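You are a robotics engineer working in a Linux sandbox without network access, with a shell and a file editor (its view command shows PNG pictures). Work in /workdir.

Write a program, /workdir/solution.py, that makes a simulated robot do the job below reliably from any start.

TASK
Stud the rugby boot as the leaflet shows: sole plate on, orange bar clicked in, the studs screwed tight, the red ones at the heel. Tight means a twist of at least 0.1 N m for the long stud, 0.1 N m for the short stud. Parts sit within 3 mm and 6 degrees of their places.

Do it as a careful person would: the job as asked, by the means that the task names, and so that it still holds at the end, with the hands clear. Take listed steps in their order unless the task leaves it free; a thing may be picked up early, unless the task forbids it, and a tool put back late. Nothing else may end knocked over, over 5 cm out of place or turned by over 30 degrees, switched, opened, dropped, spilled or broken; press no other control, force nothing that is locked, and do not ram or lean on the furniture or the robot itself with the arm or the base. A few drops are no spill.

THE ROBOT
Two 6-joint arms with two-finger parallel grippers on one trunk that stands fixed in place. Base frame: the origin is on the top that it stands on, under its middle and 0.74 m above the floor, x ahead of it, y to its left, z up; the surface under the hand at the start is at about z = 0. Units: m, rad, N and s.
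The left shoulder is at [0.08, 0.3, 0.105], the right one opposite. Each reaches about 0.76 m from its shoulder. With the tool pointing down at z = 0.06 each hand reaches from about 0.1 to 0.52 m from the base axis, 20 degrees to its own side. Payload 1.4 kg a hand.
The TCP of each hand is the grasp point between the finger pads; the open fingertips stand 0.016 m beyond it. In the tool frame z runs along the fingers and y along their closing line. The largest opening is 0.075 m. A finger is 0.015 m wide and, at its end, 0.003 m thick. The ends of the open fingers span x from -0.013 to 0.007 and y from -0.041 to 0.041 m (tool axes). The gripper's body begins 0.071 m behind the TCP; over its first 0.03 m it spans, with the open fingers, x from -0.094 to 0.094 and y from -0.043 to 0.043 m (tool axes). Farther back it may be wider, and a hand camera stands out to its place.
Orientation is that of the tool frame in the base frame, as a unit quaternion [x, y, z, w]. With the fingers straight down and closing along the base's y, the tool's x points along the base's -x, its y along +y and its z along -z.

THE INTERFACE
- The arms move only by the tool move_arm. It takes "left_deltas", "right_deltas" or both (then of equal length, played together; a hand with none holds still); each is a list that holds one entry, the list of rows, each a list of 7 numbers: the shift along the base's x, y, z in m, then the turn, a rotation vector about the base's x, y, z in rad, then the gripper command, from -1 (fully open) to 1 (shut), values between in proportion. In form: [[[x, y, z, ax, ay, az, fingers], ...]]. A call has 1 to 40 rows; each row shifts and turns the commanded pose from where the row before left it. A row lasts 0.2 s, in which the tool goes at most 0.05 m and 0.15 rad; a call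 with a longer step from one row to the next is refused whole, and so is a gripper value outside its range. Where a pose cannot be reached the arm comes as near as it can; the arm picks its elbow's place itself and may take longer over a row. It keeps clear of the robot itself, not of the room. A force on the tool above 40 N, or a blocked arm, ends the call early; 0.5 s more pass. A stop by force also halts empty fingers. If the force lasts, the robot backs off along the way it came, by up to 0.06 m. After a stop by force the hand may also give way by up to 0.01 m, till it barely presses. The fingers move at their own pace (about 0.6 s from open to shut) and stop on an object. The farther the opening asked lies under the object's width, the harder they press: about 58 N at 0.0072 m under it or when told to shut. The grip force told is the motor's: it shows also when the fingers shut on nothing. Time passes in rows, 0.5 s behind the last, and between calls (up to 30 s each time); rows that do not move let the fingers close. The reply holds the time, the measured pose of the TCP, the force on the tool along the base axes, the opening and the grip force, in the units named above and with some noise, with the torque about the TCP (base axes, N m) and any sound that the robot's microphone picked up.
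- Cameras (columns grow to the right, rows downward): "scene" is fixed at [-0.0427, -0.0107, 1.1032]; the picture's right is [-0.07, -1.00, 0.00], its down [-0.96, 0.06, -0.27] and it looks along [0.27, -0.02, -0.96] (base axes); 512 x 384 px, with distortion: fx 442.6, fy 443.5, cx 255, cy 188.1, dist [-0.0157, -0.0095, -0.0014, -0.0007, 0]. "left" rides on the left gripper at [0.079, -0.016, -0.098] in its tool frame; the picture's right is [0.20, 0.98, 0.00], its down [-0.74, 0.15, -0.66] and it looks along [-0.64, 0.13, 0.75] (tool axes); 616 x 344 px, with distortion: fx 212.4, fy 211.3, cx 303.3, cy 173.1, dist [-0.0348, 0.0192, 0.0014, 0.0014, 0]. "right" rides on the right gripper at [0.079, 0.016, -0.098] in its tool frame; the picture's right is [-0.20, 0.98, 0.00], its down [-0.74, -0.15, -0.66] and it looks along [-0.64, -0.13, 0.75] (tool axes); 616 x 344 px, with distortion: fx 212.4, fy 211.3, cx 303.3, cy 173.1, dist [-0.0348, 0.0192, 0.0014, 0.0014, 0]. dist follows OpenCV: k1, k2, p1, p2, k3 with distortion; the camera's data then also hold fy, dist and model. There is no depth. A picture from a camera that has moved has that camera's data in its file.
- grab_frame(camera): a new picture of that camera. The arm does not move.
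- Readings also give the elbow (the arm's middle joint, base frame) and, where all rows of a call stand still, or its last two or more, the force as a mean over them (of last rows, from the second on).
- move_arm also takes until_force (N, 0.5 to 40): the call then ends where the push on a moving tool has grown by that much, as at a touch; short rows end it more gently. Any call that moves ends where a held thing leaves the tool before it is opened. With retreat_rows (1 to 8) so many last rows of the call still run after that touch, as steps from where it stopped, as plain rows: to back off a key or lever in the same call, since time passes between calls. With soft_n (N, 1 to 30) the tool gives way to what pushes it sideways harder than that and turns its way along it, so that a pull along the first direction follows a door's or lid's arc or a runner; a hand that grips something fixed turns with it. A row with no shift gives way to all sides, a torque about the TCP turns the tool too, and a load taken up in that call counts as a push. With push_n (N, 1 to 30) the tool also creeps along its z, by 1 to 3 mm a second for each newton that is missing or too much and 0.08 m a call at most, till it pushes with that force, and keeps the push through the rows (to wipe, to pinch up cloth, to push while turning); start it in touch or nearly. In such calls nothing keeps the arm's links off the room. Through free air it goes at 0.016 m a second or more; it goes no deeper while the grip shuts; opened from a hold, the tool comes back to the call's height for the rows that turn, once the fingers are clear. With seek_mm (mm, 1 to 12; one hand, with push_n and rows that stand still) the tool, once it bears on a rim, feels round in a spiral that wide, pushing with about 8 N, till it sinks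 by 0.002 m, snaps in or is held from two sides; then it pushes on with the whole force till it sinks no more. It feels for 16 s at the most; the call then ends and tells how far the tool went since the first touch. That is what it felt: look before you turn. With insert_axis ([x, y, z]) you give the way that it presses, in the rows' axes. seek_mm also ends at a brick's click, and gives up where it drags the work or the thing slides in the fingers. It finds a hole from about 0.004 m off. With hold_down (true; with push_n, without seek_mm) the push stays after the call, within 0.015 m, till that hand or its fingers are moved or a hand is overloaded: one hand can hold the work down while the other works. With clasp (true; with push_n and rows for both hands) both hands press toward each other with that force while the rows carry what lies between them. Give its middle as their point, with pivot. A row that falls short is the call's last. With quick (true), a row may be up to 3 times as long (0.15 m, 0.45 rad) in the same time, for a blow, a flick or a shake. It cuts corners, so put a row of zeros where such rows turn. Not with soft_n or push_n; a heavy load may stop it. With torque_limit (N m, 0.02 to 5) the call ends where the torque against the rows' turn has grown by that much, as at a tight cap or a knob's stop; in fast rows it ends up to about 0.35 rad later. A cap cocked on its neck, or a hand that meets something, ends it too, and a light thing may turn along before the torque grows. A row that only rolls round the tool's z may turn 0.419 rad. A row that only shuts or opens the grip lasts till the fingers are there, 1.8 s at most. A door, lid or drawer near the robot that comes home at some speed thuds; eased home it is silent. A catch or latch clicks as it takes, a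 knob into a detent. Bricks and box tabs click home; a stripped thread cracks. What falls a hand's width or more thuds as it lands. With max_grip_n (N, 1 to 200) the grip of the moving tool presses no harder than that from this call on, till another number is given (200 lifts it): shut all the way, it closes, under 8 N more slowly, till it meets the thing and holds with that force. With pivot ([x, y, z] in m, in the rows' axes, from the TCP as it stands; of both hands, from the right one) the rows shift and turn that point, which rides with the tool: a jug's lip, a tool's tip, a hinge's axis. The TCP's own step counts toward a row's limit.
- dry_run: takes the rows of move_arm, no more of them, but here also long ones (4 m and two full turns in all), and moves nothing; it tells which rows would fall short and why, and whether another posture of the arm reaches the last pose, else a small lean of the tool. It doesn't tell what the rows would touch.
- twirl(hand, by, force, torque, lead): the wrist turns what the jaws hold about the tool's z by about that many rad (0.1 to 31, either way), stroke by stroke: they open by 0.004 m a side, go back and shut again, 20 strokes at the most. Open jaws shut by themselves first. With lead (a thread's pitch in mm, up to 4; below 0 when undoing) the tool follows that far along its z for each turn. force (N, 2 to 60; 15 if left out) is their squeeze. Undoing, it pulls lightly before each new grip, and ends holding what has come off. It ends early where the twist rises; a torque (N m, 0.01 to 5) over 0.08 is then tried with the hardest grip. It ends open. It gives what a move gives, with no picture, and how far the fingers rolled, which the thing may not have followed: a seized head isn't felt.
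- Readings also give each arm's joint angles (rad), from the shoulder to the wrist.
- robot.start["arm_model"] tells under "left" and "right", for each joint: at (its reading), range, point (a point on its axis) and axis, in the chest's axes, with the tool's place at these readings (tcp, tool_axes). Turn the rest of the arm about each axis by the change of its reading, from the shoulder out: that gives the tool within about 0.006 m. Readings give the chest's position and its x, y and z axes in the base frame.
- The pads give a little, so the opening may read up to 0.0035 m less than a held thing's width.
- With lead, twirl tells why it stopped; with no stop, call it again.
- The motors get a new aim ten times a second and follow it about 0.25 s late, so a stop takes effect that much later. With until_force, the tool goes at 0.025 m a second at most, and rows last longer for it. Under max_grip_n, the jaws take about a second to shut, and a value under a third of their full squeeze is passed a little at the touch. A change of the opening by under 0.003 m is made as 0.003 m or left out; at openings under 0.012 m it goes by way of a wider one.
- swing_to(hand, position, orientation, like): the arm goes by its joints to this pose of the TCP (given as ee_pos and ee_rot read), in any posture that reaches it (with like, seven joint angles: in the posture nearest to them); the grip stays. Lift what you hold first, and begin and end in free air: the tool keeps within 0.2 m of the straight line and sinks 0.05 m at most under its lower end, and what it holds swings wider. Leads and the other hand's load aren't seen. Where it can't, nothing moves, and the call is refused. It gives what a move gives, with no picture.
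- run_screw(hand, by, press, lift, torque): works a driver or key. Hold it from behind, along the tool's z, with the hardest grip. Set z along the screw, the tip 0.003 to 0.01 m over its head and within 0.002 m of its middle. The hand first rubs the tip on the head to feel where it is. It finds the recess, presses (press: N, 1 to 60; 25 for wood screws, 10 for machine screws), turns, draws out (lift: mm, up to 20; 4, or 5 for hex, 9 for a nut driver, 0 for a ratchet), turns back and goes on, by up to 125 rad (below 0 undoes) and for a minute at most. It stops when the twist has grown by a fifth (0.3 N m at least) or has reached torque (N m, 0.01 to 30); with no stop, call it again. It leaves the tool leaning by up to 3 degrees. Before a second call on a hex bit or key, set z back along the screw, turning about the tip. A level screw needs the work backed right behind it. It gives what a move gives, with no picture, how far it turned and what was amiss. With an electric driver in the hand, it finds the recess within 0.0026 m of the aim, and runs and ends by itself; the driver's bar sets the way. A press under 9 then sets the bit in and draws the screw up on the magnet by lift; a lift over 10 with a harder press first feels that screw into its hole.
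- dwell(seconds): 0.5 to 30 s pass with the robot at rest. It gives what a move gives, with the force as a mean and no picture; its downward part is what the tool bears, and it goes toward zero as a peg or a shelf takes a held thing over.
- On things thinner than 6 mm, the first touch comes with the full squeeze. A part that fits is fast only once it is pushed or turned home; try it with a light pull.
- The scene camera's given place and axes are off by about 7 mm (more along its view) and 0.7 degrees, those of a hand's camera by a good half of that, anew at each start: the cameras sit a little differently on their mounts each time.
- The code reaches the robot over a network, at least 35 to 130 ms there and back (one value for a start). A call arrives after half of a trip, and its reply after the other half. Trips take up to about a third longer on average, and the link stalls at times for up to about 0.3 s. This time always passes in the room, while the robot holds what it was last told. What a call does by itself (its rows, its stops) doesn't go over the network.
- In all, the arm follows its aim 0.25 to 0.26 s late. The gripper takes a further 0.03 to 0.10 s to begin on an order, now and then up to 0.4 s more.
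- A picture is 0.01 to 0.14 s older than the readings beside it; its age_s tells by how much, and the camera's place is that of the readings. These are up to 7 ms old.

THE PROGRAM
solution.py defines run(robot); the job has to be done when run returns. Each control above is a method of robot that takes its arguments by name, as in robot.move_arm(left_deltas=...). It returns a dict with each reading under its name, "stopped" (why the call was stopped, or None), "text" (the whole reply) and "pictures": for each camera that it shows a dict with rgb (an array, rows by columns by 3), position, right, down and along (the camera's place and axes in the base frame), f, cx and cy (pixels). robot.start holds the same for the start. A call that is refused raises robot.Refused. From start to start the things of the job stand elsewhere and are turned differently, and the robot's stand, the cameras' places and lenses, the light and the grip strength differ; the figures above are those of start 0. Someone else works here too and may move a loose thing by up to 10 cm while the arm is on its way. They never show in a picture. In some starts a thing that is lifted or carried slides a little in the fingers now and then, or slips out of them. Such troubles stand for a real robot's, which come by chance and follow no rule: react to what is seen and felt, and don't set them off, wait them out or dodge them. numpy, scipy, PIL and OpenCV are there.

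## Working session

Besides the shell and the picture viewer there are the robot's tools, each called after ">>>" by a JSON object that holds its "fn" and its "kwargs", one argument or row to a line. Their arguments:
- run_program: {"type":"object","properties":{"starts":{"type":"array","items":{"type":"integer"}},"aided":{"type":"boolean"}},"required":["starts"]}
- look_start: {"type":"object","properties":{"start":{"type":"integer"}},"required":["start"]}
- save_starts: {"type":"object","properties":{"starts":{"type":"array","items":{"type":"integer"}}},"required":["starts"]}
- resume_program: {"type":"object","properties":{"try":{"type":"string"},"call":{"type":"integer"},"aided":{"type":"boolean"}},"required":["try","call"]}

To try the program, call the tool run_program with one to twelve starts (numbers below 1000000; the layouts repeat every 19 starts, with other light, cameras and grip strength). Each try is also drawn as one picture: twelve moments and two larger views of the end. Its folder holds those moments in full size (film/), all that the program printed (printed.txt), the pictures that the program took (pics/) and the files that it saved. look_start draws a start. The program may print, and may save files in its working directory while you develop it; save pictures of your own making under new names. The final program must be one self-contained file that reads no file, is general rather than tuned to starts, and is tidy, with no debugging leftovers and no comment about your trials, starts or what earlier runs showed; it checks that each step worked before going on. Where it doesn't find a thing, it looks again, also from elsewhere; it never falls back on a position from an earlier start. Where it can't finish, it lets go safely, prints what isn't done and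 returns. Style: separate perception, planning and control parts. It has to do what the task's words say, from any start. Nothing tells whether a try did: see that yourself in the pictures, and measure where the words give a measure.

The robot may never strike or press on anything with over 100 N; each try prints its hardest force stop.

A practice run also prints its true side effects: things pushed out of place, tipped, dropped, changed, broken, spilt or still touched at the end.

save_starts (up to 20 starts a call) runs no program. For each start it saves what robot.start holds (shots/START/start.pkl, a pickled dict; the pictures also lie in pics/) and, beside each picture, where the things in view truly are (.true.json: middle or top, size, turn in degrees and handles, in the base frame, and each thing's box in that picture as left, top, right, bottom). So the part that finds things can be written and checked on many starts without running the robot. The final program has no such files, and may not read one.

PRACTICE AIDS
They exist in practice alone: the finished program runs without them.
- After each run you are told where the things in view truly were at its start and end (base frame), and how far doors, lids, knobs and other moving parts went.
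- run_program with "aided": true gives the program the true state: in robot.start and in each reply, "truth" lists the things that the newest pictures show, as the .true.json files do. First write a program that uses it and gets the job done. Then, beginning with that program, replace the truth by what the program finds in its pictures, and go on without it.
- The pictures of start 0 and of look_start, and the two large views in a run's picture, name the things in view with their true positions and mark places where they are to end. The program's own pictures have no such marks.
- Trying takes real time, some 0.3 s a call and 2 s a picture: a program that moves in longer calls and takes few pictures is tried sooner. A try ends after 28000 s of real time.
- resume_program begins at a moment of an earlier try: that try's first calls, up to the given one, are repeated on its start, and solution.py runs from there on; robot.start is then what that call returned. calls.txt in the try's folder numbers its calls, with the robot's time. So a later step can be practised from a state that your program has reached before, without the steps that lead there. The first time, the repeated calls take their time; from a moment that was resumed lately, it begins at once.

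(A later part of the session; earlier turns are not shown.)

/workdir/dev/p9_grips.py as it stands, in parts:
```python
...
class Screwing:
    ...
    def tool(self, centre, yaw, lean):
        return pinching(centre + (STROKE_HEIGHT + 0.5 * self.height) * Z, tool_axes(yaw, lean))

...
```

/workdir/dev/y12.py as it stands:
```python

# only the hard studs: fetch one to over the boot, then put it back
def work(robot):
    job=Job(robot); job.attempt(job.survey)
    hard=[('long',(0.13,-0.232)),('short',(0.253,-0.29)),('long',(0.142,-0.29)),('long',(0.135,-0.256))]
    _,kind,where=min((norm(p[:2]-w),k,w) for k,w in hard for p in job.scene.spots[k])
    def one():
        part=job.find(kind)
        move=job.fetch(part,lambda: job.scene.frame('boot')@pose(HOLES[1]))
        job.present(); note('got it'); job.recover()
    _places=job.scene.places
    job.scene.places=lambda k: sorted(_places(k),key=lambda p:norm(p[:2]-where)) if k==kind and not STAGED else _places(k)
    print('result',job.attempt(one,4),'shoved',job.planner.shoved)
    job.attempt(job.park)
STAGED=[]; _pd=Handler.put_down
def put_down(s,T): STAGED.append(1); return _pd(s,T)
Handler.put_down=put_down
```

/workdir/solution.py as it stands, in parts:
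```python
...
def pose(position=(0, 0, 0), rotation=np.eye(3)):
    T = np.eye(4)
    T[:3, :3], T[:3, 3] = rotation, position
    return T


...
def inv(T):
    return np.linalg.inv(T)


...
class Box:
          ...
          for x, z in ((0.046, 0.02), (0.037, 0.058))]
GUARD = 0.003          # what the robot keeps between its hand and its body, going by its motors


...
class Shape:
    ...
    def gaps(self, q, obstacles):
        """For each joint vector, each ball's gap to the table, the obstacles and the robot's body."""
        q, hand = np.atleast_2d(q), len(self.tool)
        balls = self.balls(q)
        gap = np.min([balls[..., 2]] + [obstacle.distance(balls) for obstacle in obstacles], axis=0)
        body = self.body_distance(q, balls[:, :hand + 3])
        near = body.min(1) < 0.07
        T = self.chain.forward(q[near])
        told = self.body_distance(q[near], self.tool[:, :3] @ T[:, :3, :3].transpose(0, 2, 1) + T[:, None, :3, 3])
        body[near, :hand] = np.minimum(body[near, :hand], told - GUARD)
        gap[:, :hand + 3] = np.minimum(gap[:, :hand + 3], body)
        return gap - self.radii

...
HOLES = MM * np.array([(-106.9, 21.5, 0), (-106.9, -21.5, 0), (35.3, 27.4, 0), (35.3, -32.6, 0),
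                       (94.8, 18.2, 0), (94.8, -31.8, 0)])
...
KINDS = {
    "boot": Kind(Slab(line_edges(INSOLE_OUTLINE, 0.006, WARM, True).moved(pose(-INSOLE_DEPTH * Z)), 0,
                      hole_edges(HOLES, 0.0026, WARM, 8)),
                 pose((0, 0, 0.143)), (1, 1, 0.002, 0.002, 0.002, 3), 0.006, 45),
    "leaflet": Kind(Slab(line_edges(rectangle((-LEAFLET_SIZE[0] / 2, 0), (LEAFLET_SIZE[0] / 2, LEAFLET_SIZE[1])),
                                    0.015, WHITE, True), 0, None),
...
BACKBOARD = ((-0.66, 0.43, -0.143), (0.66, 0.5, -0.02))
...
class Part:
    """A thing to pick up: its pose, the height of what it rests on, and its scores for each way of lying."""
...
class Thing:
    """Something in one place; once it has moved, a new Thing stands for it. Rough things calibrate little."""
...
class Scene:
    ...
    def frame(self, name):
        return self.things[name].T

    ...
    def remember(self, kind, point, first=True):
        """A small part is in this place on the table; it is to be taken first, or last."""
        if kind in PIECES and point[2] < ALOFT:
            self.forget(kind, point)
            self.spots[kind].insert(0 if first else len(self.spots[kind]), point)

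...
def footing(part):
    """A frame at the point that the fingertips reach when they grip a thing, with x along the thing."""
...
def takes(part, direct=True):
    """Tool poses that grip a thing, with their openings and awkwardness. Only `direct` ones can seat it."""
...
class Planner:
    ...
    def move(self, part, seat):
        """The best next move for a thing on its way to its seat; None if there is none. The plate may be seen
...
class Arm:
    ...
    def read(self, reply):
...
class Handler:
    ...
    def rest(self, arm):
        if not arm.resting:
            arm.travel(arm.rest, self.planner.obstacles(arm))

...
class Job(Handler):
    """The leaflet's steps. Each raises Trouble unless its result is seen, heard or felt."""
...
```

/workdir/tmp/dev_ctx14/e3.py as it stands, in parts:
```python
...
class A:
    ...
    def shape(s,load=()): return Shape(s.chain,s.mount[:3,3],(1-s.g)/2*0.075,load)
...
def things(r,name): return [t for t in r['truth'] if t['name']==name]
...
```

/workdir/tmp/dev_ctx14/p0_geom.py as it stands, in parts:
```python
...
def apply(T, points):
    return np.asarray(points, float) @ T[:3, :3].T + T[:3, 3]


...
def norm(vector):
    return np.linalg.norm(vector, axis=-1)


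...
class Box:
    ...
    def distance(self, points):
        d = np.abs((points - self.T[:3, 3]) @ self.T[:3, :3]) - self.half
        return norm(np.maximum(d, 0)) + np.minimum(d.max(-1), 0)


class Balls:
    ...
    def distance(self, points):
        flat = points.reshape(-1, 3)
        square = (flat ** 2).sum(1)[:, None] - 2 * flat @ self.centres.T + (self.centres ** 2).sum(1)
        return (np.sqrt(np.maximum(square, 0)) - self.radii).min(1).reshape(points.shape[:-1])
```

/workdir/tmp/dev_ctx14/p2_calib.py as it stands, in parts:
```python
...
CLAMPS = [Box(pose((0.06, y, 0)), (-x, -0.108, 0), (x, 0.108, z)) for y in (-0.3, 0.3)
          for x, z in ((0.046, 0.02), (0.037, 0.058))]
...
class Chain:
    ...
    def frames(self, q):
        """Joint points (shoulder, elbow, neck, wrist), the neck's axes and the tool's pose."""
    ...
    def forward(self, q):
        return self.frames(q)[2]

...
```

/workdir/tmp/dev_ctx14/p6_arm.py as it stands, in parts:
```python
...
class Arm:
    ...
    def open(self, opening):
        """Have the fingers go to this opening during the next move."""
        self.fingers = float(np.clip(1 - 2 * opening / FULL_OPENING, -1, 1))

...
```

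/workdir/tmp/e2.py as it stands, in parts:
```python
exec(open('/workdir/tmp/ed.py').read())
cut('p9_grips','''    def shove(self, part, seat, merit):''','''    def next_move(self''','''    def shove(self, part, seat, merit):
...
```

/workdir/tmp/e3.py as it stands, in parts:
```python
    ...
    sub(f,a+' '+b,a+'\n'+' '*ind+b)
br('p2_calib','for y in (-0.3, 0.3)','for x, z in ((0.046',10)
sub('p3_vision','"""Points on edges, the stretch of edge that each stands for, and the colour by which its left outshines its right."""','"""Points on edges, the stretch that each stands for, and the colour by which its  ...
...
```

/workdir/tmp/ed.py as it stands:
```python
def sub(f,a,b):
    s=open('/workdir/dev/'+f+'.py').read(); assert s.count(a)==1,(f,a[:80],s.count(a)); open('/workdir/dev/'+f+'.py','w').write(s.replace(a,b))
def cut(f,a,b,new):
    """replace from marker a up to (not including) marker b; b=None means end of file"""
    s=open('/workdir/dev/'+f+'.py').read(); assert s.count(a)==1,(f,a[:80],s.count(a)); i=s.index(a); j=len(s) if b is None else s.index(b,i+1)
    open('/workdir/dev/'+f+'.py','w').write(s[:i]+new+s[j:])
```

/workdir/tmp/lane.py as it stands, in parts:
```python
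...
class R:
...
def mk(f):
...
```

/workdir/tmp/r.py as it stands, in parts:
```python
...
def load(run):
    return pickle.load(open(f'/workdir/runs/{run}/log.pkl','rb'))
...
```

```bash
cd /workdir && cat > tmp/l6.py <<'E'
import pickle,sys,glob,numpy as np
np.set_printoptions(precision=3,suppress=True,linewidth=200)
for f in sorted(glob.glob(f'runs/{sys.argv[1]}_start*/log.pkl')):
    L=pickle.load(open(f,'rb')); print(f)
    for k,e in L:
        if k!='note': continue
        if e['tag']=='plan':
            p,m=e['a']; print('  %4.0f plan'%e['clock'],p['kind'],p['middle'],m and (m['hand'],round(float(m['merit']),3),m['final'],round(float(m['opening']),3),'z',m['take'][:3,2],'y.ax %.2f'%abs(m['take'][:3,1]@p['T'][:3,2])))
        elif e['tag'] in('gripped','trouble','gone','not there','overview'): print('  %4.0f   '%e['clock'],e['tag'],str(e['a'][-1])[:80])
E
python tmp/l6.py 065
```

```text
runs/065_start16/log.pkl
    89 plan short [ 0.246 -0.288  0.011] ('right', 1.005, False, 0.012, 'z', array([ 0.15 ,  0.087, -0.985]), 'y.ax 0.75')
   165 plan short [ 0.248 -0.29   0.008] ('right', 0.35, False, 0.032, 'z', array([-0.01 ,  0.342, -0.94 ]), 'y.ax 0.00')
   185    gripped 0.0182
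   202 plan short [ 0.228 -0.359  0.008] ('right', 0.734, True, 0.032, 'z', array([-0.017,  0.5  , -0.866]), 'y.ax 0.00')
   214    gripped 0.0185
runs/065_start214/log.pkl
    88 plan long [ 0.133 -0.23   0.009] ('left', 1.194, False, 0.012, 'z', array([-0.211, -0.366, -0.906]), 'y.ax 0.10')
   176 plan long [ 0.136 -0.231  0.008] ('left', 0.355, False, 0.032, 'z', array([-0.41 , -0.576, -0.707]), 'y.ax 0.25')
   200    trouble the arm does not reach there
   216 plan long [ 0.136 -0.231  0.008] ('left', 0.16, False, 0.032, 'z', array([-0.339, -0.629, -0.699]), 'y.ax 0.03')
   240    gripped 0.0126
   243    trouble the fingers missed the red stud
   259 plan long [ 0.132 -0.237  0.008] ('right', 0.12, False, 0.04, 'z', array([-0.15 , -0.171, -0.974]), 'y.ax 0.87')
   273    gripped 0.0264
   285 plan long [ 0.14  -0.138  0.008] ('right', 0.815, True, 0.032, 'z', array([ 0.082, -0.493, -0.866]), 'y.ax 0.00')
   298    gripped 0.0183
runs/065_start215/log.pkl
    90 plan long [ 0.141 -0.289  0.008] ('right', 0.055, False, 0.04, 'z', array([-0.442, -0.041, -0.896]), 'y.ax 0.92')
   104    gripped 0.027
   122 plan long [ 0.231 -0.409  0.008] ('right', 0.813, True, 0.032, 'z', array([-0.445,  0.228, -0.866]), 'y.ax 0.00')
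   135    gripped 0.0183
runs/065_start225/log.pkl
    88 plan short [ 0.249 -0.289  0.008] ('right', 1.008, False, 0.012, 'z', array([ 0.15 ,  0.087, -0.985]), 'y.ax 0.82')
   161 plan short [ 0.251 -0.29   0.008] ('right', 0.354, False, 0.032, 'z', array([-0.007,  0.342, -0.94 ]), 'y.ax 0.00')
   178    gripped 0.0183
   196 plan short [ 0.231 -0.314  0.008] ('right', 0.734, True, 0.032, 'z', array([-0.018,  0.5  , -0.866]), 'y.ax 0.00')
   207    gripped 0.0186
runs/065_start24/log.pkl
    90 plan long [ 0.135 -0.23   0.008] ('left', 1.248, False, 0.012, 'z', array([-0.211, -0.366, -0.906]), 'y.ax 0.11')
   179 plan long [ 0.136 -0.231  0.008] ('left', 0.357, False, 0.032, 'z', array([-0.422, -0.568, -0.707]), 'y.ax 0.25')
   204    trouble the arm does not reach there
   221 plan long [ 0.136 -0.231  0.008] ('left', 0.16, False, 0.032, 'z', array([-0.339, -0.63 , -0.699]), 'y.ax 0.03')
   245    gripped 0.016
   260 plan long [ 0.137 -0.136  0.008] ('right', 0.813, True, 0.032, 'z', array([ 0.103, -0.489, -0.866]), 'y.ax 0.00')
   283    gripped 0.0182
runs/065_start25/log.pkl
    91 plan long [ 0.143 -0.292  0.008] ('right', 0.073, False, 0.04, 'z', array([-0.442, -0.043, -0.896]), 'y.ax 0.91')
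   120    gripped 0.0269
   138 plan long [ 0.228 -0.411  0.008] ('right', 0.814, True, 0.032, 'z', array([-0.448,  0.221, -0.866]), 'y.ax 0.00')
   151    gripped 0.0185
runs/065_start35/log.pkl
    87 plan short [ 0.248 -0.287  0.011] ('right', 1.008, False, 0.012, 'z', array([ 0.15 ,  0.087, -0.985]), 'y.ax 0.74')
   163 plan short [ 0.251 -0.29   0.008] ('right', 0.35, False, 0.032, 'z', array([-0.007,  0.342, -0.94 ]), 'y.ax 0.00')
   180    gripped 0.0183
   198 plan short [ 0.229 -0.361  0.008] ('right', 0.734, True, 0.032, 'z', array([ 0.25 ,  0.433, -0.866]), 'y.ax 0.00')
   209    gripped 0.0185
runs/065_start43/log.pkl
    89 plan long [ 0.134 -0.231  0.009] ('left', 1.189, False, 0.012, 'z', array([-0.211, -0.366, -0.906]), 'y.ax 0.10')
   179 plan long [ 0.135 -0.232  0.008] ('left', 0.354, False, 0.032, 'z', array([-0.402, -0.582, -0.707]), 'y.ax 0.25')
   204    gripped 0.0136
   221 plan long [ 0.135 -0.142  0.008] ('right', 0.814, True, 0.032, 'z', array([-0.071, -0.495, -0.866]), 'y.ax 0.00')
   244    gripped 0.0184
runs/065_start44/log.pkl
    88 plan long [ 0.139 -0.293  0.008] ('right', 0.042, False, 0.04, 'z', array([-0.235, -0.244, -0.941]), 'y.ax 0.86')
   114    gripped 0.0262
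   120    trouble it slipped from the fingers
   130 plan long [ 0.341 -0.231  0.024] ('right', 1.369, True, 0.032, 'z', array([-0.1  ,  0.565, -0.819]), 'y.ax 0.00')
   145    gripped 0.018
   152    gripped 0.0161
runs/065_start5/log.pkl
    90 plan long [ 0.131 -0.228  0.009] ('left', 1.199, False, 0.012, 'z', array([-0.211, -0.366, -0.906]), 'y.ax 0.12')
   181 plan long [ 0.133 -0.229  0.008] ('left', 0.357, False, 0.032, 'z', array([-0.402, -0.582, -0.707]), 'y.ax 0.25')
   207    gripped 0.0189
   224 plan long [ 0.136 -0.135  0.008] ('right', 0.813, True, 0.032, 'z', array([ 0.063, -0.496, -0.866]), 'y.ax 0.00')
   247    gripped 0.0183
runs/065_start6/log.pkl
    90 plan long [ 0.138 -0.29   0.008] ('right', 0.006, False, 0.04, 'z', array([-0.234, -0.246, -0.941]), 'y.ax 0.86')
   104    gripped 0.0262
   120    not there [ 0.229 -0.405  0.006]
   124 plan long [ 0.343 -0.23   0.024] ('right', 1.404, True, 0.032, 'z', array([-0.1  ,  0.565, -0.819]), 'y.ax 0.00')
   137    gripped 0.0181
   146    gripped 0.0162
runs/065_start62/log.pkl
    88 plan long [ 0.133 -0.23   0.009] ('left', 1.16, False, 0.012, 'z', array([-0.211, -0.366, -0.906]), 'y.ax 0.11')
   177 plan long [ 0.134 -0.231  0.008] ('left', 0.356, False, 0.032, 'z', array([-0.405, -0.58 , -0.707]), 'y.ax 0.25')
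   201    trouble the arm does not reach there
   218 plan long [ 0.135 -0.231  0.008] ('left', 0.166, False, 0.032, 'z', array([-0.491, -0.52 , -0.699]), 'y.ax 0.22')
   243    gripped 0.0164
   259 plan long [ 0.143 -0.137  0.008] ('right', 0.815, True, 0.032, 'z', array([ 0.012, -0.5  , -0.866]), 'y.ax 0.00')
   282    gripped 0.0184
```

```bash
cd /workdir && python tmp/seg.py 065_start44 80 180 | cut -c1-220; cat tmp/seg.py
```

```text
  83 play l n 11 q [-1.025  0.296  1.067  1.436  0.49   0.93 ] tcp [ 0.291 -0.009  0.234] op 75.0 F 1  
  88 play l n 17 q [-1.124  1.124  0.607  1.246 -0.618  1.873] tcp [ 0.175 -0.26   0.05 ] op 75.0 F 14  
88 plan long [ 0.139 -0.293  0.008] tilt 100 score 47 ('right', np.float64(0.04), False, array([-0.235, -0.244, -0.941])) [([0.146, -0.289, 0.009], 100)]
  102 play l n 39 q [ 0.719 -0.497  1.503  1.299 -0.004 -0.005] tcp [0.219 0.444 0.328] op 75.0 F 4  
  103 play r n 0 q [-0.698 -0.501  1.508  1.304  0.009  0.003] tcp [ 0.22  -0.436  0.312] op 40.0 F 5  
  107 play r n 13 q [ 0.251 -0.288  2.398  1.292 -0.166 -0.571] tcp [ 0.142 -0.289  0.061] op 40.0 F 2  
  109 play r n 3 q [ 0.257 -0.251  2.499  1.152 -0.164 -0.572] tcp [ 0.139 -0.289  0.031] op 40.0 F 3  
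  110 play r n 1 q [ 0.255 -0.185  2.459  1.127 -0.164 -0.572] tcp [ 0.152 -0.285  0.029] op 40.0 F 3  
  111 play r n 1 q [ 0.251 -0.175  2.459  1.141 -0.166 -0.572] tcp [ 0.149 -0.286  0.03 ] op 40.0 F 3  
  113 play r n 4 q [ 0.262 -0.223  2.519  1.108 -0.164 -0.572] tcp [ 0.14  -0.288  0.022] op 39.8 F 5  
  114 play r n 0 q [ 0.269 -0.23   2.522  1.105 -0.164 -0.572] tcp [ 0.14  -0.287  0.022] op 26.2 F 5  
114 gripped [0.0262]
  116 play r n 6 q [ 0.267 -0.298  2.402  1.297 -0.164 -0.571] tcp [ 0.139 -0.287  0.061] op 26.2 F 4  
  120 play r n 21 q [ 0.075 -0.494  2.246  0.956 -0.406  0.129] tcp [ 0.26  -0.359  0.125] op 0.0 F 1 it slipped from the fingers heard: thud stopped in row 14 (right hand): the held thing l
120 trouble ['it slipped from the fingers']
  122 play r n 0 q [ 0.077 -0.494  2.246  0.956 -0.408  0.126] tcp [ 0.26  -0.36   0.125] op 27.9 F 2  
  123 play r n 5 q [ 0.08  -0.471  2.087  1.105 -0.408  0.12 ] tcp [ 0.258 -0.359  0.162] op 27.9 F 6  
  126 play r n 10 q [-0.684 -0.497  1.487  1.3   -0.017 -0.021] tcp [ 0.222 -0.437  0.319] op 27.9 F 3  
  130 play r n 13 q [ 0.126  0.098  1.849  1.11  -0.066 -1.211] tcp [ 0.347 -0.239  0.087] op 75.0 F 3  
130 plan long [ 0.341 -0.231  0.024] tilt 0 score 57 ('right', np.float64(1.37), True, array([-0.1  ,  0.565, -0.819])) [([0.347, -0.228, 0.022], 0)]
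  133 play r n 0 q [ 0.126  0.105  1.85   1.11  -0.066 -1.211] tcp [ 0.347 -0.238  0.086] op 31.7 F 3  
  139 play r n 25 q [0.015 0.115 1.921 1.178 0.625 1.717] tcp [ 0.34  -0.237  0.074] op 31.7 F 3  
  142 play r n 3 q [0.005 0.152 2.012 1.047 0.625 1.737] tcp [ 0.343 -0.239  0.042] op 31.7 F 3  
  143 play r n 1 q [0.007 0.152 2.011 1.047 0.632 1.737] tcp [ 0.343 -0.238  0.043] op 31.7 F 2  
  144 play r n 4 q [0.014 0.164 2.044 0.993 0.625 1.728] tcp [ 0.344 -0.238  0.031] op 31.7 F 3  
144 floor [np.float64(-0.0006207270304544252)]
  145 play r n 0 q [0.016 0.164 2.044 0.993 0.623 1.723] tcp [ 0.343 -0.238  0.031] op 18.0 F 4  
145 gripped [0.018]
  146 play r n 0 q [0.016 0.164 2.042 0.986 0.625 1.724] tcp [ 0.346 -0.238  0.031] op 32.1 F 3  
  149 play r n 8 q [ 0.03  -0.072  2.245  0.667  0.585  1.089] tcp [ 0.341 -0.238  0.043] op 32.1 F 6  
  150 play r n 4 q [ 0.028 -0.052  2.281  0.62   0.583  1.08 ] tcp [ 0.338 -0.238  0.031] op 32.1 F 5  
150 floor [np.float64(-0.0008660307656907056)]
  152 play r n 0 q [ 0.028 -0.051  2.281  0.607  0.581  1.079] tcp [ 0.341 -0.238  0.031] op 16.1 F 4  
152 gripped [0.0161]
  154 play r n 6 q [ 0.028 -0.099  2.166  0.78   0.583  1.079] tcp [ 0.34  -0.238  0.068] op 16.1 F 4  
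  158 play r n 17 q [0.918 0.536 0.831 1.122 0.19  0.209] tcp [0.346 0.094 0.214] op 16.1 F 5  
  160 play r n 2 q [0.919 0.507 0.981 1.025 0.199 0.209] tcp [0.344 0.095 0.186] op 16.1 F 12  
  162 play r n 2 q [0.914 0.546 0.833 1.131 0.201 0.211] tcp [0.344 0.095 0.208] op 16.1 F 14  
  167 play r n 18 q [ 0.03  -0.122  2.151  0.806  0.583  1.094] tcp [ 0.339 -0.236  0.077] op 16.1 F 5  
  168 play r n 4 q [ 0.023 -0.059  2.248  0.661  0.583  1.087] tcp [ 0.341 -0.238  0.04 ] op 16.1 F 3  
  170 play r n 3 q [ 0.028 -0.047  2.274  0.623  0.583  1.087] tcp [ 0.34  -0.238  0.031] op 16.1 F 4  
  171 play r n 0 q [ 0.028 -0.047  2.274  0.621  0.583  1.087] tcp [ 0.34  -0.238  0.031] op 31.9 F 2  
  172 play r n 4 q [ 0.023 -0.103  2.15   0.799  0.583  1.089] tcp [ 0.341 -0.238  0.072] op 31.9 F 4  
  174 play r n 0 q [ 0.023 -0.103  2.15   0.803  0.583  1.093] tcp [ 0.34  -0.238  0.072] op 44.0 F 4  
  176 play r n 5 q [ 0.023 -0.126  2.011  0.965  0.583  1.094] tcp [ 0.341 -0.238  0.112] op 44.0 F 3  
import pickle,sys,numpy as np
np.set_printoptions(precision=3,suppress=True,linewidth=200)
L=pickle.load(open(f'/workdir/runs/{sys.argv[1]}/log.pkl','rb')); a,b=float(sys.argv[2]),float(sys.argv[3])
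for k,e in L:
    if k=='start' or not a<=e['clock']<=b: continue
    if k=='play': print('  %.0f play'%e['clock'],e['hand'][0],'n',len(e['aims']),'q',e['q'],'tcp',e['tool'][:3,3],'op %.1f F %.0f'%(e['opening']*1e3,np.linalg.norm(e['force'])),(e['stopped'] or '')[:40],e['text'][:int(sys.argv[4]) if len(sys.argv)>4 else 60])
    elif k=='note':
        x=e['a']
        if e['tag']=='plan':
            p,m=x; print('%.0f plan'%e['clock'],p['kind'],p['middle'],'tilt %.0f'%np.degrees(np.arccos(np.clip(p['T'][2,2],-1,1))),'score %.0f'%p['score'],m and (m['hand'],round(m['merit'],2),m['final'],m['take'][:3,2]),[(t['centre'],t['tilt']) for t in e['truth'] if np.linalg.norm(np.array(t['centre'])-p['middle'])<0.03])
        elif e['tag'] in('trouble','floor','gripped','not there','pulled'): print('%.0f'%e['clock'],e['tag'],x)
```

```bash
cd /workdir && ls runs/065_start214; grep -n -i "reach\|swing" runs/065_start214/calls.txt | head; python tmp/seg.py 065_start214 176 275 200 | cut -c1-260
```

```text
calls.txt
film
film.png
log.pkl
pics
printed.txt
solution.py
73:73 199.7 s swing_to
  176 play r n 14 q [ 0.421 -0.356  2.363  1.234  0.044 -0.414] tcp [ 0.155 -0.231  0.065] op 75.0 F 2  
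176 plan long [ 0.136 -0.231  0.008] tilt 100 score 51 ('left', np.float64(0.36), False, array([-0.41 , -0.576, -0.707])) [([0.132, -0.233, 0.009], 100)]
  183 play r n 14 q [-0.698 -0.502  1.501  1.3   -0.014  0.005] tcp [ 0.224 -0.443  0.324] op 75.0 F 4  
  185 play l n 0 q [ 0.707 -0.501  1.499  1.307 -0.014 -0.007] tcp [0.229 0.435 0.321] op 32.1 F 4  
  195 play l n 41 q [-1.302  0.656  1.311  0.586 -0.587 -0.714] tcp [ 0.141 -0.224  0.058] op 32.1 F 2  
  197 play l n 3 q [-1.305  0.679  1.391  0.473 -0.573 -0.691] tcp [ 0.142 -0.225  0.03 ] op 32.1 F 3  
  198 play l n 1 q [-1.305  0.682  1.391  0.457 -0.574 -0.691] tcp [ 0.142 -0.227  0.03 ] op 32.1 F 4  
  200 play l n 1 q [-1.304  0.686  1.391  0.456 -0.573 -0.688] tcp [ 0.143 -0.227  0.028] op 32.1 F 1 the arm does not reach there 
200 trouble ['the arm does not reach there']
  201 play l n 0 q [-1.303  0.686  1.391  0.456 -0.574 -0.688] tcp [ 0.143 -0.227  0.028] op 44.1 F 1  
  202 play l n 5 q [-1.299  0.66   1.295  0.586 -0.574 -0.689] tcp [ 0.142 -0.227  0.061] op 44.1 F 3  
  212 play l n 36 q [ 0.691 -0.522  1.518  1.3    0.007  0.005] tcp [0.227 0.433 0.321] op 44.1 F 1  
  216 play r n 14 q [ 0.405 -0.363  2.381  1.222  0.035 -0.398] tcp [ 0.155 -0.235  0.062] op 75.0 F 3  
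216 plan long [ 0.136 -0.231  0.008] tilt 100 score 50 ('left', np.float64(0.16), False, array([-0.339, -0.629, -0.699])) [([0.132, -0.233, 0.009], 100)]
  224 play r n 17 q [-0.698 -0.494  1.492  1.3   -0.01   0.   ] tcp [ 0.226 -0.443  0.325] op 75.0 F 4  
  225 play l n 0 q [ 0.692 -0.522  1.518  1.302  0.009  0.007] tcp [0.226 0.433 0.32 ] op 32.1 F 6  
  235 play l n 38 q [-1.299  0.622  1.371  0.48  -0.52  -0.382] tcp [ 0.143 -0.225  0.063] op 32.1 F 4  
  237 play l n 3 q [-1.306  0.646  1.457  0.367 -0.512 -0.358] tcp [ 0.139 -0.224  0.032] op 32.1 F 3  
  238 play l n 1 q [-1.304  0.658  1.457  0.354 -0.512 -0.342] tcp [ 0.139 -0.225  0.027] op 32.1 F 6  
  239 play l n 2 q [-1.307  0.658  1.491  0.321 -0.506 -0.354] tcp [ 0.139 -0.223  0.019] op 32.1 F 4  
  240 play l n 0 q [-1.307  0.658  1.492  0.311 -0.51  -0.361] tcp [ 0.14  -0.224  0.02 ] op 12.6 F 3  
240 gripped [0.0126]
  241 play l n 0 q [-1.306  0.658  1.492  0.311 -0.51  -0.361] tcp [ 0.14  -0.224  0.02 ] op 32.4 F 3  
  243 play l n 5 q [-1.3    0.628  1.4    0.447 -0.512 -0.363] tcp [ 0.139 -0.224  0.052] op 32.4 F 4  
243 trouble ['the fingers missed the red stud']
  244 play l n 0 q [-1.3    0.627  1.4    0.449 -0.512 -0.363] tcp [ 0.138 -0.224  0.052] op 44.4 F 4  
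  246 play l n 4 q [-1.295  0.608  1.277  0.599 -0.513 -0.365] tcp [ 0.14  -0.223  0.09 ] op 44.4 F 4  
  256 play l n 39 q [ 0.69  -0.517  1.496  1.304  0.003  0.007] tcp [0.228 0.432 0.326] op 44.4 F 4  
  259 play r n 14 q [ 0.408 -0.36   2.379  1.225  0.042 -0.4  ] tcp [ 0.155 -0.234  0.063] op 75.0 F 2  
259 plan long [ 0.132 -0.237  0.008] tilt 100 score 47 ('right', np.float64(0.12), False, array([-0.15 , -0.171, -0.974])) [([0.129, -0.24, 0.009], 100)]
  263 play r n 0 q [ 0.414 -0.358  2.379  1.223  0.042 -0.401] tcp [ 0.155 -0.233  0.062] op 39.9 F 4  
  265 play r n 4 q [ 0.602 -0.29   2.379  1.3   -0.04  -0.463] tcp [ 0.131 -0.236  0.06 ] op 39.9 F 2  
  267 play r n 3 q [ 0.59  -0.236  2.48   1.152 -0.045 -0.452] tcp [ 0.131 -0.239  0.028] op 39.9 F 4  
  268 play r n 1 q [ 0.576 -0.197  2.457  1.133 -0.044 -0.445] tcp [ 0.139 -0.235  0.027] op 39.9 F 4  
  269 play r n 1 q [ 0.579 -0.201  2.457  1.133 -0.044 -0.445] tcp [ 0.139 -0.235  0.027] op 39.9 F 2  
  270 play r n 1 q [ 0.592 -0.206  2.457  1.132 -0.044 -0.445] tcp [ 0.139 -0.234  0.027] op 39.9 F 3  
  271 play r n 3 q [ 0.599 -0.223  2.501  1.112 -0.046 -0.463] tcp [ 0.132 -0.238  0.021] op 39.9 F 5  
  273 play r n 0 q [ 0.604 -0.227  2.501  1.11  -0.05  -0.469] tcp [ 0.132 -0.237  0.02 ] op 26.4 F 5  
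273 gripped [0.0264]
  275 play r n 5 q [ 0.602 -0.304  2.386  1.297 -0.049 -0.466] tcp [ 0.131 -0.238  0.06 ] op 26.4 F 4  
```

```bash
cd /workdir && cat > tmp/gd.py <<'E'
import pickle,sys,glob,numpy as np
sys.path.insert(0,'/workdir/tmp')
from lane import *
np.set_printoptions(precision=3,suppress=True,linewidth=200)
rows=[]
for pre in sys.argv[1:]:
  for f in sorted(glob.glob(f'runs/{pre}_start*/log.pkl')):
    L=pickle.load(open(f,'rb')); other={}
    for k,e in L:
        if k!='play': continue
        other[e['hand']]=e['q']
        bad=e['stopped'] and 'reach' in e['stopped']
        s=1 if e['hand']=='left' else -1
        if bad or s*e['q'][0]<-1.25:
            rows.append((f.split('/')[1],e['clock'],e['hand'],bool(bad),e['q'],e['aims'][-1] if len(e['aims']) else e['q'],e['tool'][:3,3],e['tool'][:3,2],other.get('right' if s>0 else 'left'),e['opening']))
pickle.dump(rows,open('tmp/gd.pkl','wb'))
for r in rows:
    if r[3]: print(r[0],'%.0f'%r[1],r[2],'q',r[4],'aim',r[5],'tcp',r[6],'z',r[7])
print(len(rows))
E
python tmp/gd.py 065 063 062 043 | cut -c1-250
```

```text
065_start214 200 left q [-1.304  0.686  1.391  0.456 -0.573 -0.688] aim [-1.308  0.716  1.396  0.446 -0.574 -0.657] tcp [ 0.143 -0.227  0.028] z [-0.393 -0.59  -0.705]
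065_start24 204 left q [-1.305  0.693  1.386  0.464 -0.569 -0.672] aim [-1.309  0.721  1.431  0.416 -0.586 -0.702] tcp [ 0.143 -0.226  0.025] z [-0.393 -0.583 -0.71 ]
065_start62 201 left q [-1.307  0.686  1.412  0.435 -0.566 -0.667] aim [-1.316  0.714  1.439  0.408 -0.548 -0.681] tcp [ 0.14  -0.225  0.023] z [-0.389 -0.591 -0.707]
063_start214 601 left q [-1.395  0.813  0.984  0.976  0.063  1.25 ] aim [-1.404  0.845  1.059  0.903  0.075  1.248] tcp [ 0.13  -0.231  0.051] z [ 0.123 -0.321 -0.939]
062_start214 481 left q [-1.418  0.785  1.035  0.922  0.159  1.274] aim [-1.431  0.807  1.096  0.872  0.177  1.297] tcp [ 0.133 -0.233  0.05 ] z [ 0.211 -0.333 -0.919]
062_start214 518 left q [-1.393  0.813  1.035  0.929  0.073  1.253] aim [-1.408  0.842  1.049  0.904  0.087  1.272] tcp [ 0.132 -0.229  0.037] z [ 0.132 -0.315 -0.94 ]
062_start214 553 right q [ 0.874 -0.365  2.368  1.388 -0.201 -0.759] aim [ 0.867 -0.393  2.232  1.536 -0.201 -0.753] tcp [ 0.116 -0.238  0.071] z [ 0.014 -0.306 -0.952]
062_start214 575 left q [-1.43   0.792  0.92   1.025  0.188  1.309] aim [-1.441  0.847  0.88   1.015  0.169  1.319] tcp [ 0.132 -0.236  0.077] z [ 0.236 -0.335 -0.912]
062_start226 689 left q [-1.281  1.078  0.597  1.189 -0.777 -1.15 ] aim [-1.292  1.083  0.65   1.117 -0.794 -1.199] tcp [ 0.146 -0.244  0.033] z [-0.599 -0.359 -0.715]
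062_start226 730 left q [-1.351  0.984  0.571  1.182 -0.101  0.853] aim [-1.385  1.043  0.521  1.151 -0.11   0.705] tcp [ 0.145 -0.243  0.072] z [ 0.006 -0.362 -0.932]
062_start226 733 left q [-1.35   0.984  0.578  1.183 -0.101  0.852] aim [-1.351  0.893  0.572  1.182 -0.101  0.852] tcp [ 0.145 -0.241  0.071] z [ 0.004 -0.356 -0.935]
062_start227 1315 right q [0.456 0.966 0.647 1.472 0.634 1.136] aim [0.456 0.966 0.647 1.472 0.634 1.136] tcp [ 0.466 -0.04   0.067] z [-0.232  0.507 -0.83 ]
043_start81 614 left q [-1.422  0.777  1.037  0.941  0.166  1.304] aim [-1.437  0.803  1.115  0.856  0.175  1.308] tcp [ 0.132 -0.23   0.053] z [ 0.219 -0.321 -0.921]
784
```

```bash
cd /workdir && cat > tmp/gd2.py <<'E'
import pickle,sys,numpy as np
sys.path.insert(0,'/workdir/tmp')
from lane import *
np.set_printoptions(precision=3,suppress=True,linewidth=200)
rows=pickle.load(open('tmp/gd.pkl','rb')); job=mk('/workdir/runs/063_start214/log.pkl'); out=[]
for run,clock,hand,bad,q,aim,tcp,z,oq,op in rows:
    arm,other=job.arms if hand=='left' else job.arms[::-1]
    if oq is None or abs(q[0])<1.1: continue
    sh=arm.shape(op,()); T=arm.chain.forward(aim); P=apply(T,sh.tool[:,:3]); r=sh.tool[:,3]
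    base=other.chain.base; s,e=other.chain.frames(oq)[0][:2]
    def seg(a,b):
        t=np.clip((P-a)@(b-a)/((b-a)@(b-a)),0,1); return (norm(P-a-t[:,None]*(b-a))-r)
    d=[seg(base*(1,1,0),base).min(),seg(s-0.04*Z,s).min(),seg(s,e).min(),min((c.distance(P)-r).min() for c in CLAMPS[::2]),min((c.distance(P)-r).min() for c in CLAMPS[1::2])]
    if min(d[:3])<0.1: out.append((min(d[:3]),run,round(clock),hand,bad,np.array(d),tcp))
for o in sorted(out,key=lambda o:o[0])[:70]: print(o[1],o[2],o[3],'BAD' if o[4] else '   ',o[5],o[6])
E
python tmp/gd2.py
```

```text
062_start214 577 left     [0.073 0.069 0.042 0.082 0.052] [ 0.131 -0.234  0.12 ]
062_start214 575 left BAD [0.052 0.052 0.044 0.032 0.016] [ 0.132 -0.236  0.077]
062_start226 730 left BAD [0.048 0.045 0.046 0.035 0.006] [ 0.145 -0.243  0.072]
043_start93 909 left     [0.064 0.053 0.053 0.002 0.006] [ 0.142 -0.248  0.02 ]
062_start226 689 left BAD [0.064 0.054 0.053 0.    0.004] [ 0.146 -0.244  0.033]
043_start81 612 left     [0.059 0.059 0.053 0.033 0.019] [ 0.132 -0.231  0.071]
043_start81 614 left BAD [0.054 0.058 0.057 0.007 0.006] [ 0.132 -0.23   0.053]
043_start93 910 left     [0.065 0.055 0.055 0.002 0.008] [ 0.142 -0.248  0.018]
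043_start81 617 left     [0.07  0.067 0.055 0.059 0.036] [ 0.131 -0.228  0.096]
063_start214 604 left     [0.069 0.066 0.055 0.056 0.034] [ 0.129 -0.229  0.096]
062_start214 515 left     [0.059 0.057 0.055 0.031 0.016] [ 0.131 -0.232  0.07 ]
062_start214 479 left     [0.061 0.061 0.055 0.036 0.024] [ 0.133 -0.234  0.067]
043_start93 905 left     [0.067 0.057 0.056 0.003 0.007] [ 0.142 -0.247  0.024]
062_start214 576 left     [0.063 0.061 0.056 0.047 0.029] [ 0.131 -0.236  0.077]
062_start214 484 left     [0.069 0.067 0.056 0.058 0.038] [ 0.132 -0.23   0.091]
062_start214 481 left BAD [0.057 0.06  0.059 0.011 0.01 ] [ 0.133 -0.233  0.05 ]
043_start81 646 left     [0.062 0.059 0.057 0.03  0.017] [ 0.132 -0.234  0.066]
062_start226 731 left     [0.062 0.057 0.059 0.053 0.028] [ 0.145 -0.243  0.072]
063_start214 598 left     [0.062 0.06  0.057 0.034 0.019] [ 0.13  -0.236  0.078]
062_start214 518 left BAD [0.058 0.06  0.059 0.007 0.009] [ 0.132 -0.229  0.037]
062_start214 482 left     [0.059 0.059 0.058 0.027 0.02 ] [ 0.132 -0.232  0.05 ]
043_start81 653 left     [0.073 0.072 0.059 0.031 0.022] [ 0.129 -0.236  0.065]
043_start81 615 left     [0.06  0.06  0.059 0.027 0.021] [ 0.132 -0.23   0.053]
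062_start226 733 left BAD [0.067 0.063 0.059 0.095 0.066] [ 0.145 -0.241  0.071]
063_start214 602 left     [0.061 0.06  0.059 0.024 0.017] [ 0.13  -0.231  0.051]
063_start214 601 left BAD [0.06  0.062 0.062 0.006 0.008] [ 0.13  -0.231  0.051]
043_start93 913 left     [0.07  0.062 0.06  0.011 0.015] [ 0.142 -0.251  0.018]
043_start93 906 left     [0.071 0.06  0.06  0.008 0.009] [ 0.142 -0.252  0.021]
043_start93 902 left     [0.068 0.06  0.06  0.034 0.008] [ 0.143 -0.25   0.067]
062_start226 686 left     [0.068 0.06  0.06  0.024 0.005] [ 0.145 -0.245  0.052]
043_start93 911 left     [0.071 0.062 0.061 0.009 0.011] [ 0.142 -0.251  0.018]
062_start214 519 left     [0.062 0.061 0.061 0.02  0.016] [ 0.132 -0.229  0.037]
062_start214 521 left     [0.072 0.069 0.061 0.046 0.031] [ 0.131 -0.226  0.071]
043_start81 652 left     [0.063 0.063 0.062 0.011 0.016] [ 0.13  -0.237  0.025]
063_start226 683 left     [0.07  0.062 0.063 0.035 0.01 ] [ 0.147 -0.248  0.062]
065_start62 239 left     [0.068 0.07  0.063 0.001 0.008] [ 0.138 -0.229  0.032]
043_start93 907 left     [0.073 0.063 0.063 0.015 0.012] [ 0.142 -0.25   0.02 ]
065_start5 110 left     [0.085 0.089 0.063 0.042 0.03 ] [ 0.15  -0.188  0.07 ]
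065_start62 240 left     [0.07  0.071 0.063 0.004 0.011] [ 0.138 -0.23   0.03 ]
043_start81 648 left     [0.065 0.064 0.064 0.014 0.014] [ 0.13  -0.232  0.029]
043_start93 908 left     [0.074 0.064 0.064 0.021 0.014] [ 0.142 -0.249  0.021]
063_start226 687 left     [0.071 0.064 0.066 0.02  0.013] [ 0.148 -0.249  0.018]
065_start43 110 left     [0.087 0.092 0.064 0.044 0.032] [ 0.153 -0.188  0.069]
065_start214 106 left     [0.087 0.091 0.064 0.043 0.032] [ 0.152 -0.189  0.068]
043_start81 650 left     [0.065 0.065 0.064 0.011 0.014] [ 0.13  -0.231  0.023]
065_start24 110 left     [0.087 0.091 0.064 0.043 0.032] [ 0.154 -0.188  0.068]
065_start62 108 left     [0.087 0.091 0.064 0.043 0.031] [ 0.149 -0.186  0.068]
063_start226 686 left     [0.072 0.065 0.065 0.002 0.009] [ 0.147 -0.245  0.017]
065_start43 198 left     [0.081 0.085 0.065 0.023 0.011] [ 0.139 -0.224  0.063]
065_start62 241 left     [0.067 0.068 0.065 0.003 0.011] [ 0.137 -0.227  0.018]
065_start62 195 left     [0.08  0.083 0.065 0.025 0.009] [ 0.139 -0.225  0.064]
043_start93 914 left     [0.072 0.065 0.065 0.054 0.027] [ 0.144 -0.257  0.057]
065_start62 236 left     [0.078 0.081 0.065 0.027 0.009] [ 0.141 -0.23   0.065]
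065_start62 198 left     [0.071 0.075 0.066 0.006 0.009] [ 0.141 -0.227  0.031]
065_start24 242 left     [0.074 0.074 0.066 0.003 0.012] [ 0.14  -0.226  0.03 ]
065_start5 199 left     [0.081 0.085 0.066 0.025 0.012] [ 0.138 -0.221  0.062]
065_start24 243 left     [0.069 0.071 0.066 0.001 0.007] [ 0.139 -0.225  0.021]
065_start214 198 left     [0.071 0.077 0.066 0.003 0.007] [ 0.142 -0.227  0.03 ]
065_start62 198 left     [0.07  0.076 0.066 0.003 0.006] [ 0.14  -0.225  0.03 ]
065_start5 203 left     [0.069 0.075 0.066 0.007 0.009] [ 0.139 -0.224  0.026]
065_start214 239 left     [0.069 0.071 0.066 0.002 0.008] [ 0.139 -0.223  0.019]
065_start24 241 left     [0.073 0.073 0.066 0.003 0.01 ] [ 0.14  -0.223  0.03 ]
065_start214 200 left BAD [0.07  0.075 0.067 0.004 0.008] [ 0.143 -0.227  0.028]
065_start214 237 left     [0.073 0.074 0.067 0.003 0.01 ] [ 0.139 -0.224  0.032]
065_start214 238 left     [0.075 0.075 0.067 0.005 0.013] [ 0.139 -0.225  0.027]
065_start24 202 left     [0.071 0.076 0.067 0.005 0.008] [ 0.142 -0.228  0.029]
062_start226 690 left     [0.077 0.067 0.067 0.014 0.008] [ 0.147 -0.244  0.033]
065_start24 202 left     [0.069 0.074 0.067 0.005 0.009] [ 0.142 -0.227  0.027]
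065_start5 204 left     [0.072 0.078 0.067 0.008 0.009] [ 0.141 -0.225  0.026]
065_start43 201 left     [0.07  0.075 0.067 0.01  0.012] [ 0.142 -0.227  0.026]
```

```bash
cd /workdir && cat > tmp/h4.py <<'E'
import sys; sys.path.insert(0,'/workdir/tmp')
from hard import *
import solution
np.set_printoptions(precision=3,suppress=True,linewidth=200)
def case2(run,clock):
    f=f'/workdir/runs/{run}/log.pkl'; L=pickle.load(open(f,'rb')); r=R(); r.start=L[0][1]
    for p in r.start['pictures'].values(): p['rgb']=np.zeros((384,512,3),np.uint8)
    job=Job(r); e=[e for k,e in L if k=='note' and e['tag']=='plan' and abs(e['clock']-clock)<2][0]; p=e['a'][0]
    for k,T in e['things'].items(): job.scene.things[k]=Thing(k,T,KINDS[k].spread)
    job.scene.fixtures["board"] = [Box(job.scene.frame("boot"), *BACKBOARD)]
    for a in job.arms:
        a.q=a.rest.copy(); a.calibration.values=[x for k,x in L if k=='view' and x['hand']==a.hand and x['clock']<=clock+2][-1]['values']
    seen={}
    for k,x in L:
        if k=='view' and x['clock']<=clock+2:
            for t in x['truth']:
                kind={'long stud':'long','short stud':'short'}.get(t['name'])
                if kind and x['clock']>clock-200: seen[(kind,tuple(np.round(np.array(t['centre'][:2])/0.03)))]=np.array(t['centre'])
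    for (kind,_),c in seen.items(): job.scene.spots[kind].append(c)
    part=Part(p['kind'],p['T'],p['ground']); job.scene.remember(part.kind,part.middle)
    return job,part
def show(tag,m,part):
    if m is None: print('   ',tag,None); return
    off=inv(footing(part))@m.take
    print('   ',tag,type(m).__name__,m.arm.hand,'merit %.3f'%m.merit,m.final,'open %.3f'%m.opening,'z',m.take[:3,2],'lean %.2f'%-np.arcsin(m.take[2,0]),'y.ax %.2f'%abs(m.take[:3,1]@part.T[:3,2]),'to',m.leave[:3,3],flush=True)
CASES=(('065_start214',176),('065_start5',181),('065_start6',90),('065_start44',88),('065_start25',91),('063_start226',None))
if __name__=='__main__':
  for run,clock in CASES:
    if clock is None:
        L=pickle.load(open(f'/workdir/runs/{run}/log.pkl','rb')); clock=[e['clock'] for k,e in L if k=='note' and e['tag']=='plan' and e['a'][0]['middle'][0]<0.145][0]
    job,part=case2(run,clock); P=job.planner; seat=job.scene.frame('boot')@pose(HOLES[1]); print(run,clock,part.middle,part.T[:3,2])
    show('best',P.move(part,seat),part)
    tools,op,awk=takes(part,False)
    for P.leeway in (0,0.004):
      for arm in job.arms:
        ease=P.ease(arm,tools,op,part); m=ease*(1-np.minimum(awk,0.8)); ax=abs(tools[:,:3,1]@part.T[:3,2])
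        for name,sel in (('cross',ax<0.55),('skew',(ax>=0.55)&(ax<0.93)),('axial',ax>=0.93)):
            k=np.flatnonzero(sel)[m[sel].argmax()]
            if m[k]>0: print('       ',P.leeway,arm.hand,name,'ease %.2f awk %.2f'%(ease[k],awk[k]),'lean %.2f'%-np.arcsin(tools[k][2,0]),'ax %.2f'%ax[k])
    P.leeway=0
E
python - <<'E'
exec(open('/workdir/tmp/ed.py').read())
sub('p2_calib','''GUARD = 0.003          # what the robot keeps between its hand and its body, going by its motors
''','''GUARD = 0.0015          # what the robot keeps between its hand and its body, going by its motors' aims
LEAD = 0.016          # rad, by which those aims lead the joints
''')
sub('p2_calib','''        body[near, :hand] = np.minimum(body[near, :hand], told - GUARD)
''','''        lead = LEAD * norm(T[:, None, :2, 3] - self.chain.base[:2])
        body[near, :hand] = np.minimum(body[near, :hand], told - GUARD - lead)
''')
E
./mk; python tmp/h4.py
```

```text
065_start214 176 [ 0.136 -0.231  0.008] [ 0.344  0.922 -0.176]
    best Move right merit 0.132 False open 0.032 z [-0.276 -0.135 -0.952] lean -0.08 y.ax 0.52 to [ 0.143 -0.136  0.022]
        0 left cross ease 0.35 awk 0.63 lean 0.77 ax 0.46
        0 left skew ease 0.43 awk 0.73 lean 0.66 ax 0.87
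        0 left axial ease 0.49 awk 0.50 lean 0.17 ax 0.99
        0 right cross ease 0.99 awk 0.66 lean -0.08 ax 0.52
        0 right skew ease 0.81 awk 0.58 lean -0.09 ax 0.87
        0 right axial ease 0.22 awk 0.64 lean 0.00 ax 0.96
        0.004 left cross ease 0.79 awk 0.63 lean 0.77 ax 0.46
        0.004 left skew ease 0.43 awk 0.73 lean 0.66 ax 0.87
        0.004 left axial ease 0.49 awk 0.50 lean 0.17 ax 0.99
        0.004 right cross ease 0.99 awk 0.66 lean -0.08 ax 0.52
        0.004 right skew ease 0.81 awk 0.58 lean -0.09 ax 0.87
        0.004 right axial ease 0.41 awk 0.49 lean -0.09 ax 0.97
065_start5 181 [ 0.133 -0.229  0.008] [ 0.332  0.927 -0.174]
    best Move right merit 0.129 False open 0.040 z [-0.059 -0.162 -0.985] lean -0.09 y.ax 0.87 to [ 0.139 -0.137  0.021]
        0 left cross ease 0.26 awk 0.63 lean 0.77 ax 0.46
        0 left skew ease 0.21 awk 0.73 lean 0.66 ax 0.87
        0 left axial ease 0.22 awk 0.50 lean 0.25 ax 0.99
        0 right cross ease 0.94 awk 0.66 lean -0.08 ax 0.52
        0 right skew ease 0.81 awk 0.58 lean -0.09 ax 0.87
        0 right axial ease 0.43 awk 0.64 lean -0.00 ax 0.96
        0.004 left cross ease 0.41 awk 0.63 lean 0.86 ax 0.46
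        0.004 left skew ease 0.39 awk 0.71 lean 0.77 ax 0.71
        0.004 left axial ease 0.22 awk 0.50 lean 0.25 ax 0.99
        0.004 right cross ease 0.94 awk 0.66 lean -0.08 ax 0.52
        0.004 right skew ease 0.81 awk 0.58 lean -0.09 ax 0.87
        0.004 right axial ease 0.43 awk 0.50 lean 0.00 ax 0.99
065_start6 90 [ 0.138 -0.29   0.008] [-0.459 -0.873 -0.167]
    best Move right merit 0.012 False open 0.040 z [-0.234 -0.246 -0.941] lean -0.17 y.ax 0.86 to [ 0.227 -0.4    0.022]
        0 right skew ease 0.10 awk 0.64 lean -0.17 ax 0.86
        0.004 right skew ease 0.20 awk 0.73 lean -0.50 ax 0.77
065_start44 88 [ 0.139 -0.293  0.008] [-0.465 -0.869 -0.17 ]
    best Move right merit 0.042 False open 0.040 z [-0.235 -0.244 -0.941] lean -0.17 y.ax 0.86 to [ 0.18  -0.402  0.022]
        0 right skew ease 0.35 awk 0.64 lean -0.17 ax 0.86
        0.004 right skew ease 0.35 awk 0.64 lean -0.17 ax 0.86
065_start25 91 [ 0.143 -0.292  0.008] [-0.451 -0.876 -0.173]
    best Move right merit 0.068 False open 0.040 z [-0.442 -0.043 -0.896] lean -0.43 y.ax 0.91 to [ 0.189 -0.402  0.018]
        0 right skew ease 0.38 awk 0.49 lean -0.43 ax 0.91
        0.004 right skew ease 0.38 awk 0.49 lean -0.43 ax 0.91
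063_start226 173.6 [0.083 0.125 0.007] [-0.008  0.002  1.   ]
    best Move left merit 0.488 False open 0.032 z [-0.046  0.167 -0.985] lean -0.17 y.ax 0.01 to [0.185 0.179 0.018]
        0 left cross ease 1.40 awk 0.25 lean -0.17 ax 0.01Traceback (most recent call last):
  File "/workdir/tmp/h4.py", line 38, in <module>
    k=np.flatnonzero(sel)[m[sel].argmax()]
                          ~~~~~~~~~~~~~^^
ValueError: attempt to get argmax of an empty sequence
```

```bash
cd /workdir && ./mk dev/y12.py
```

```text
(no output)
```

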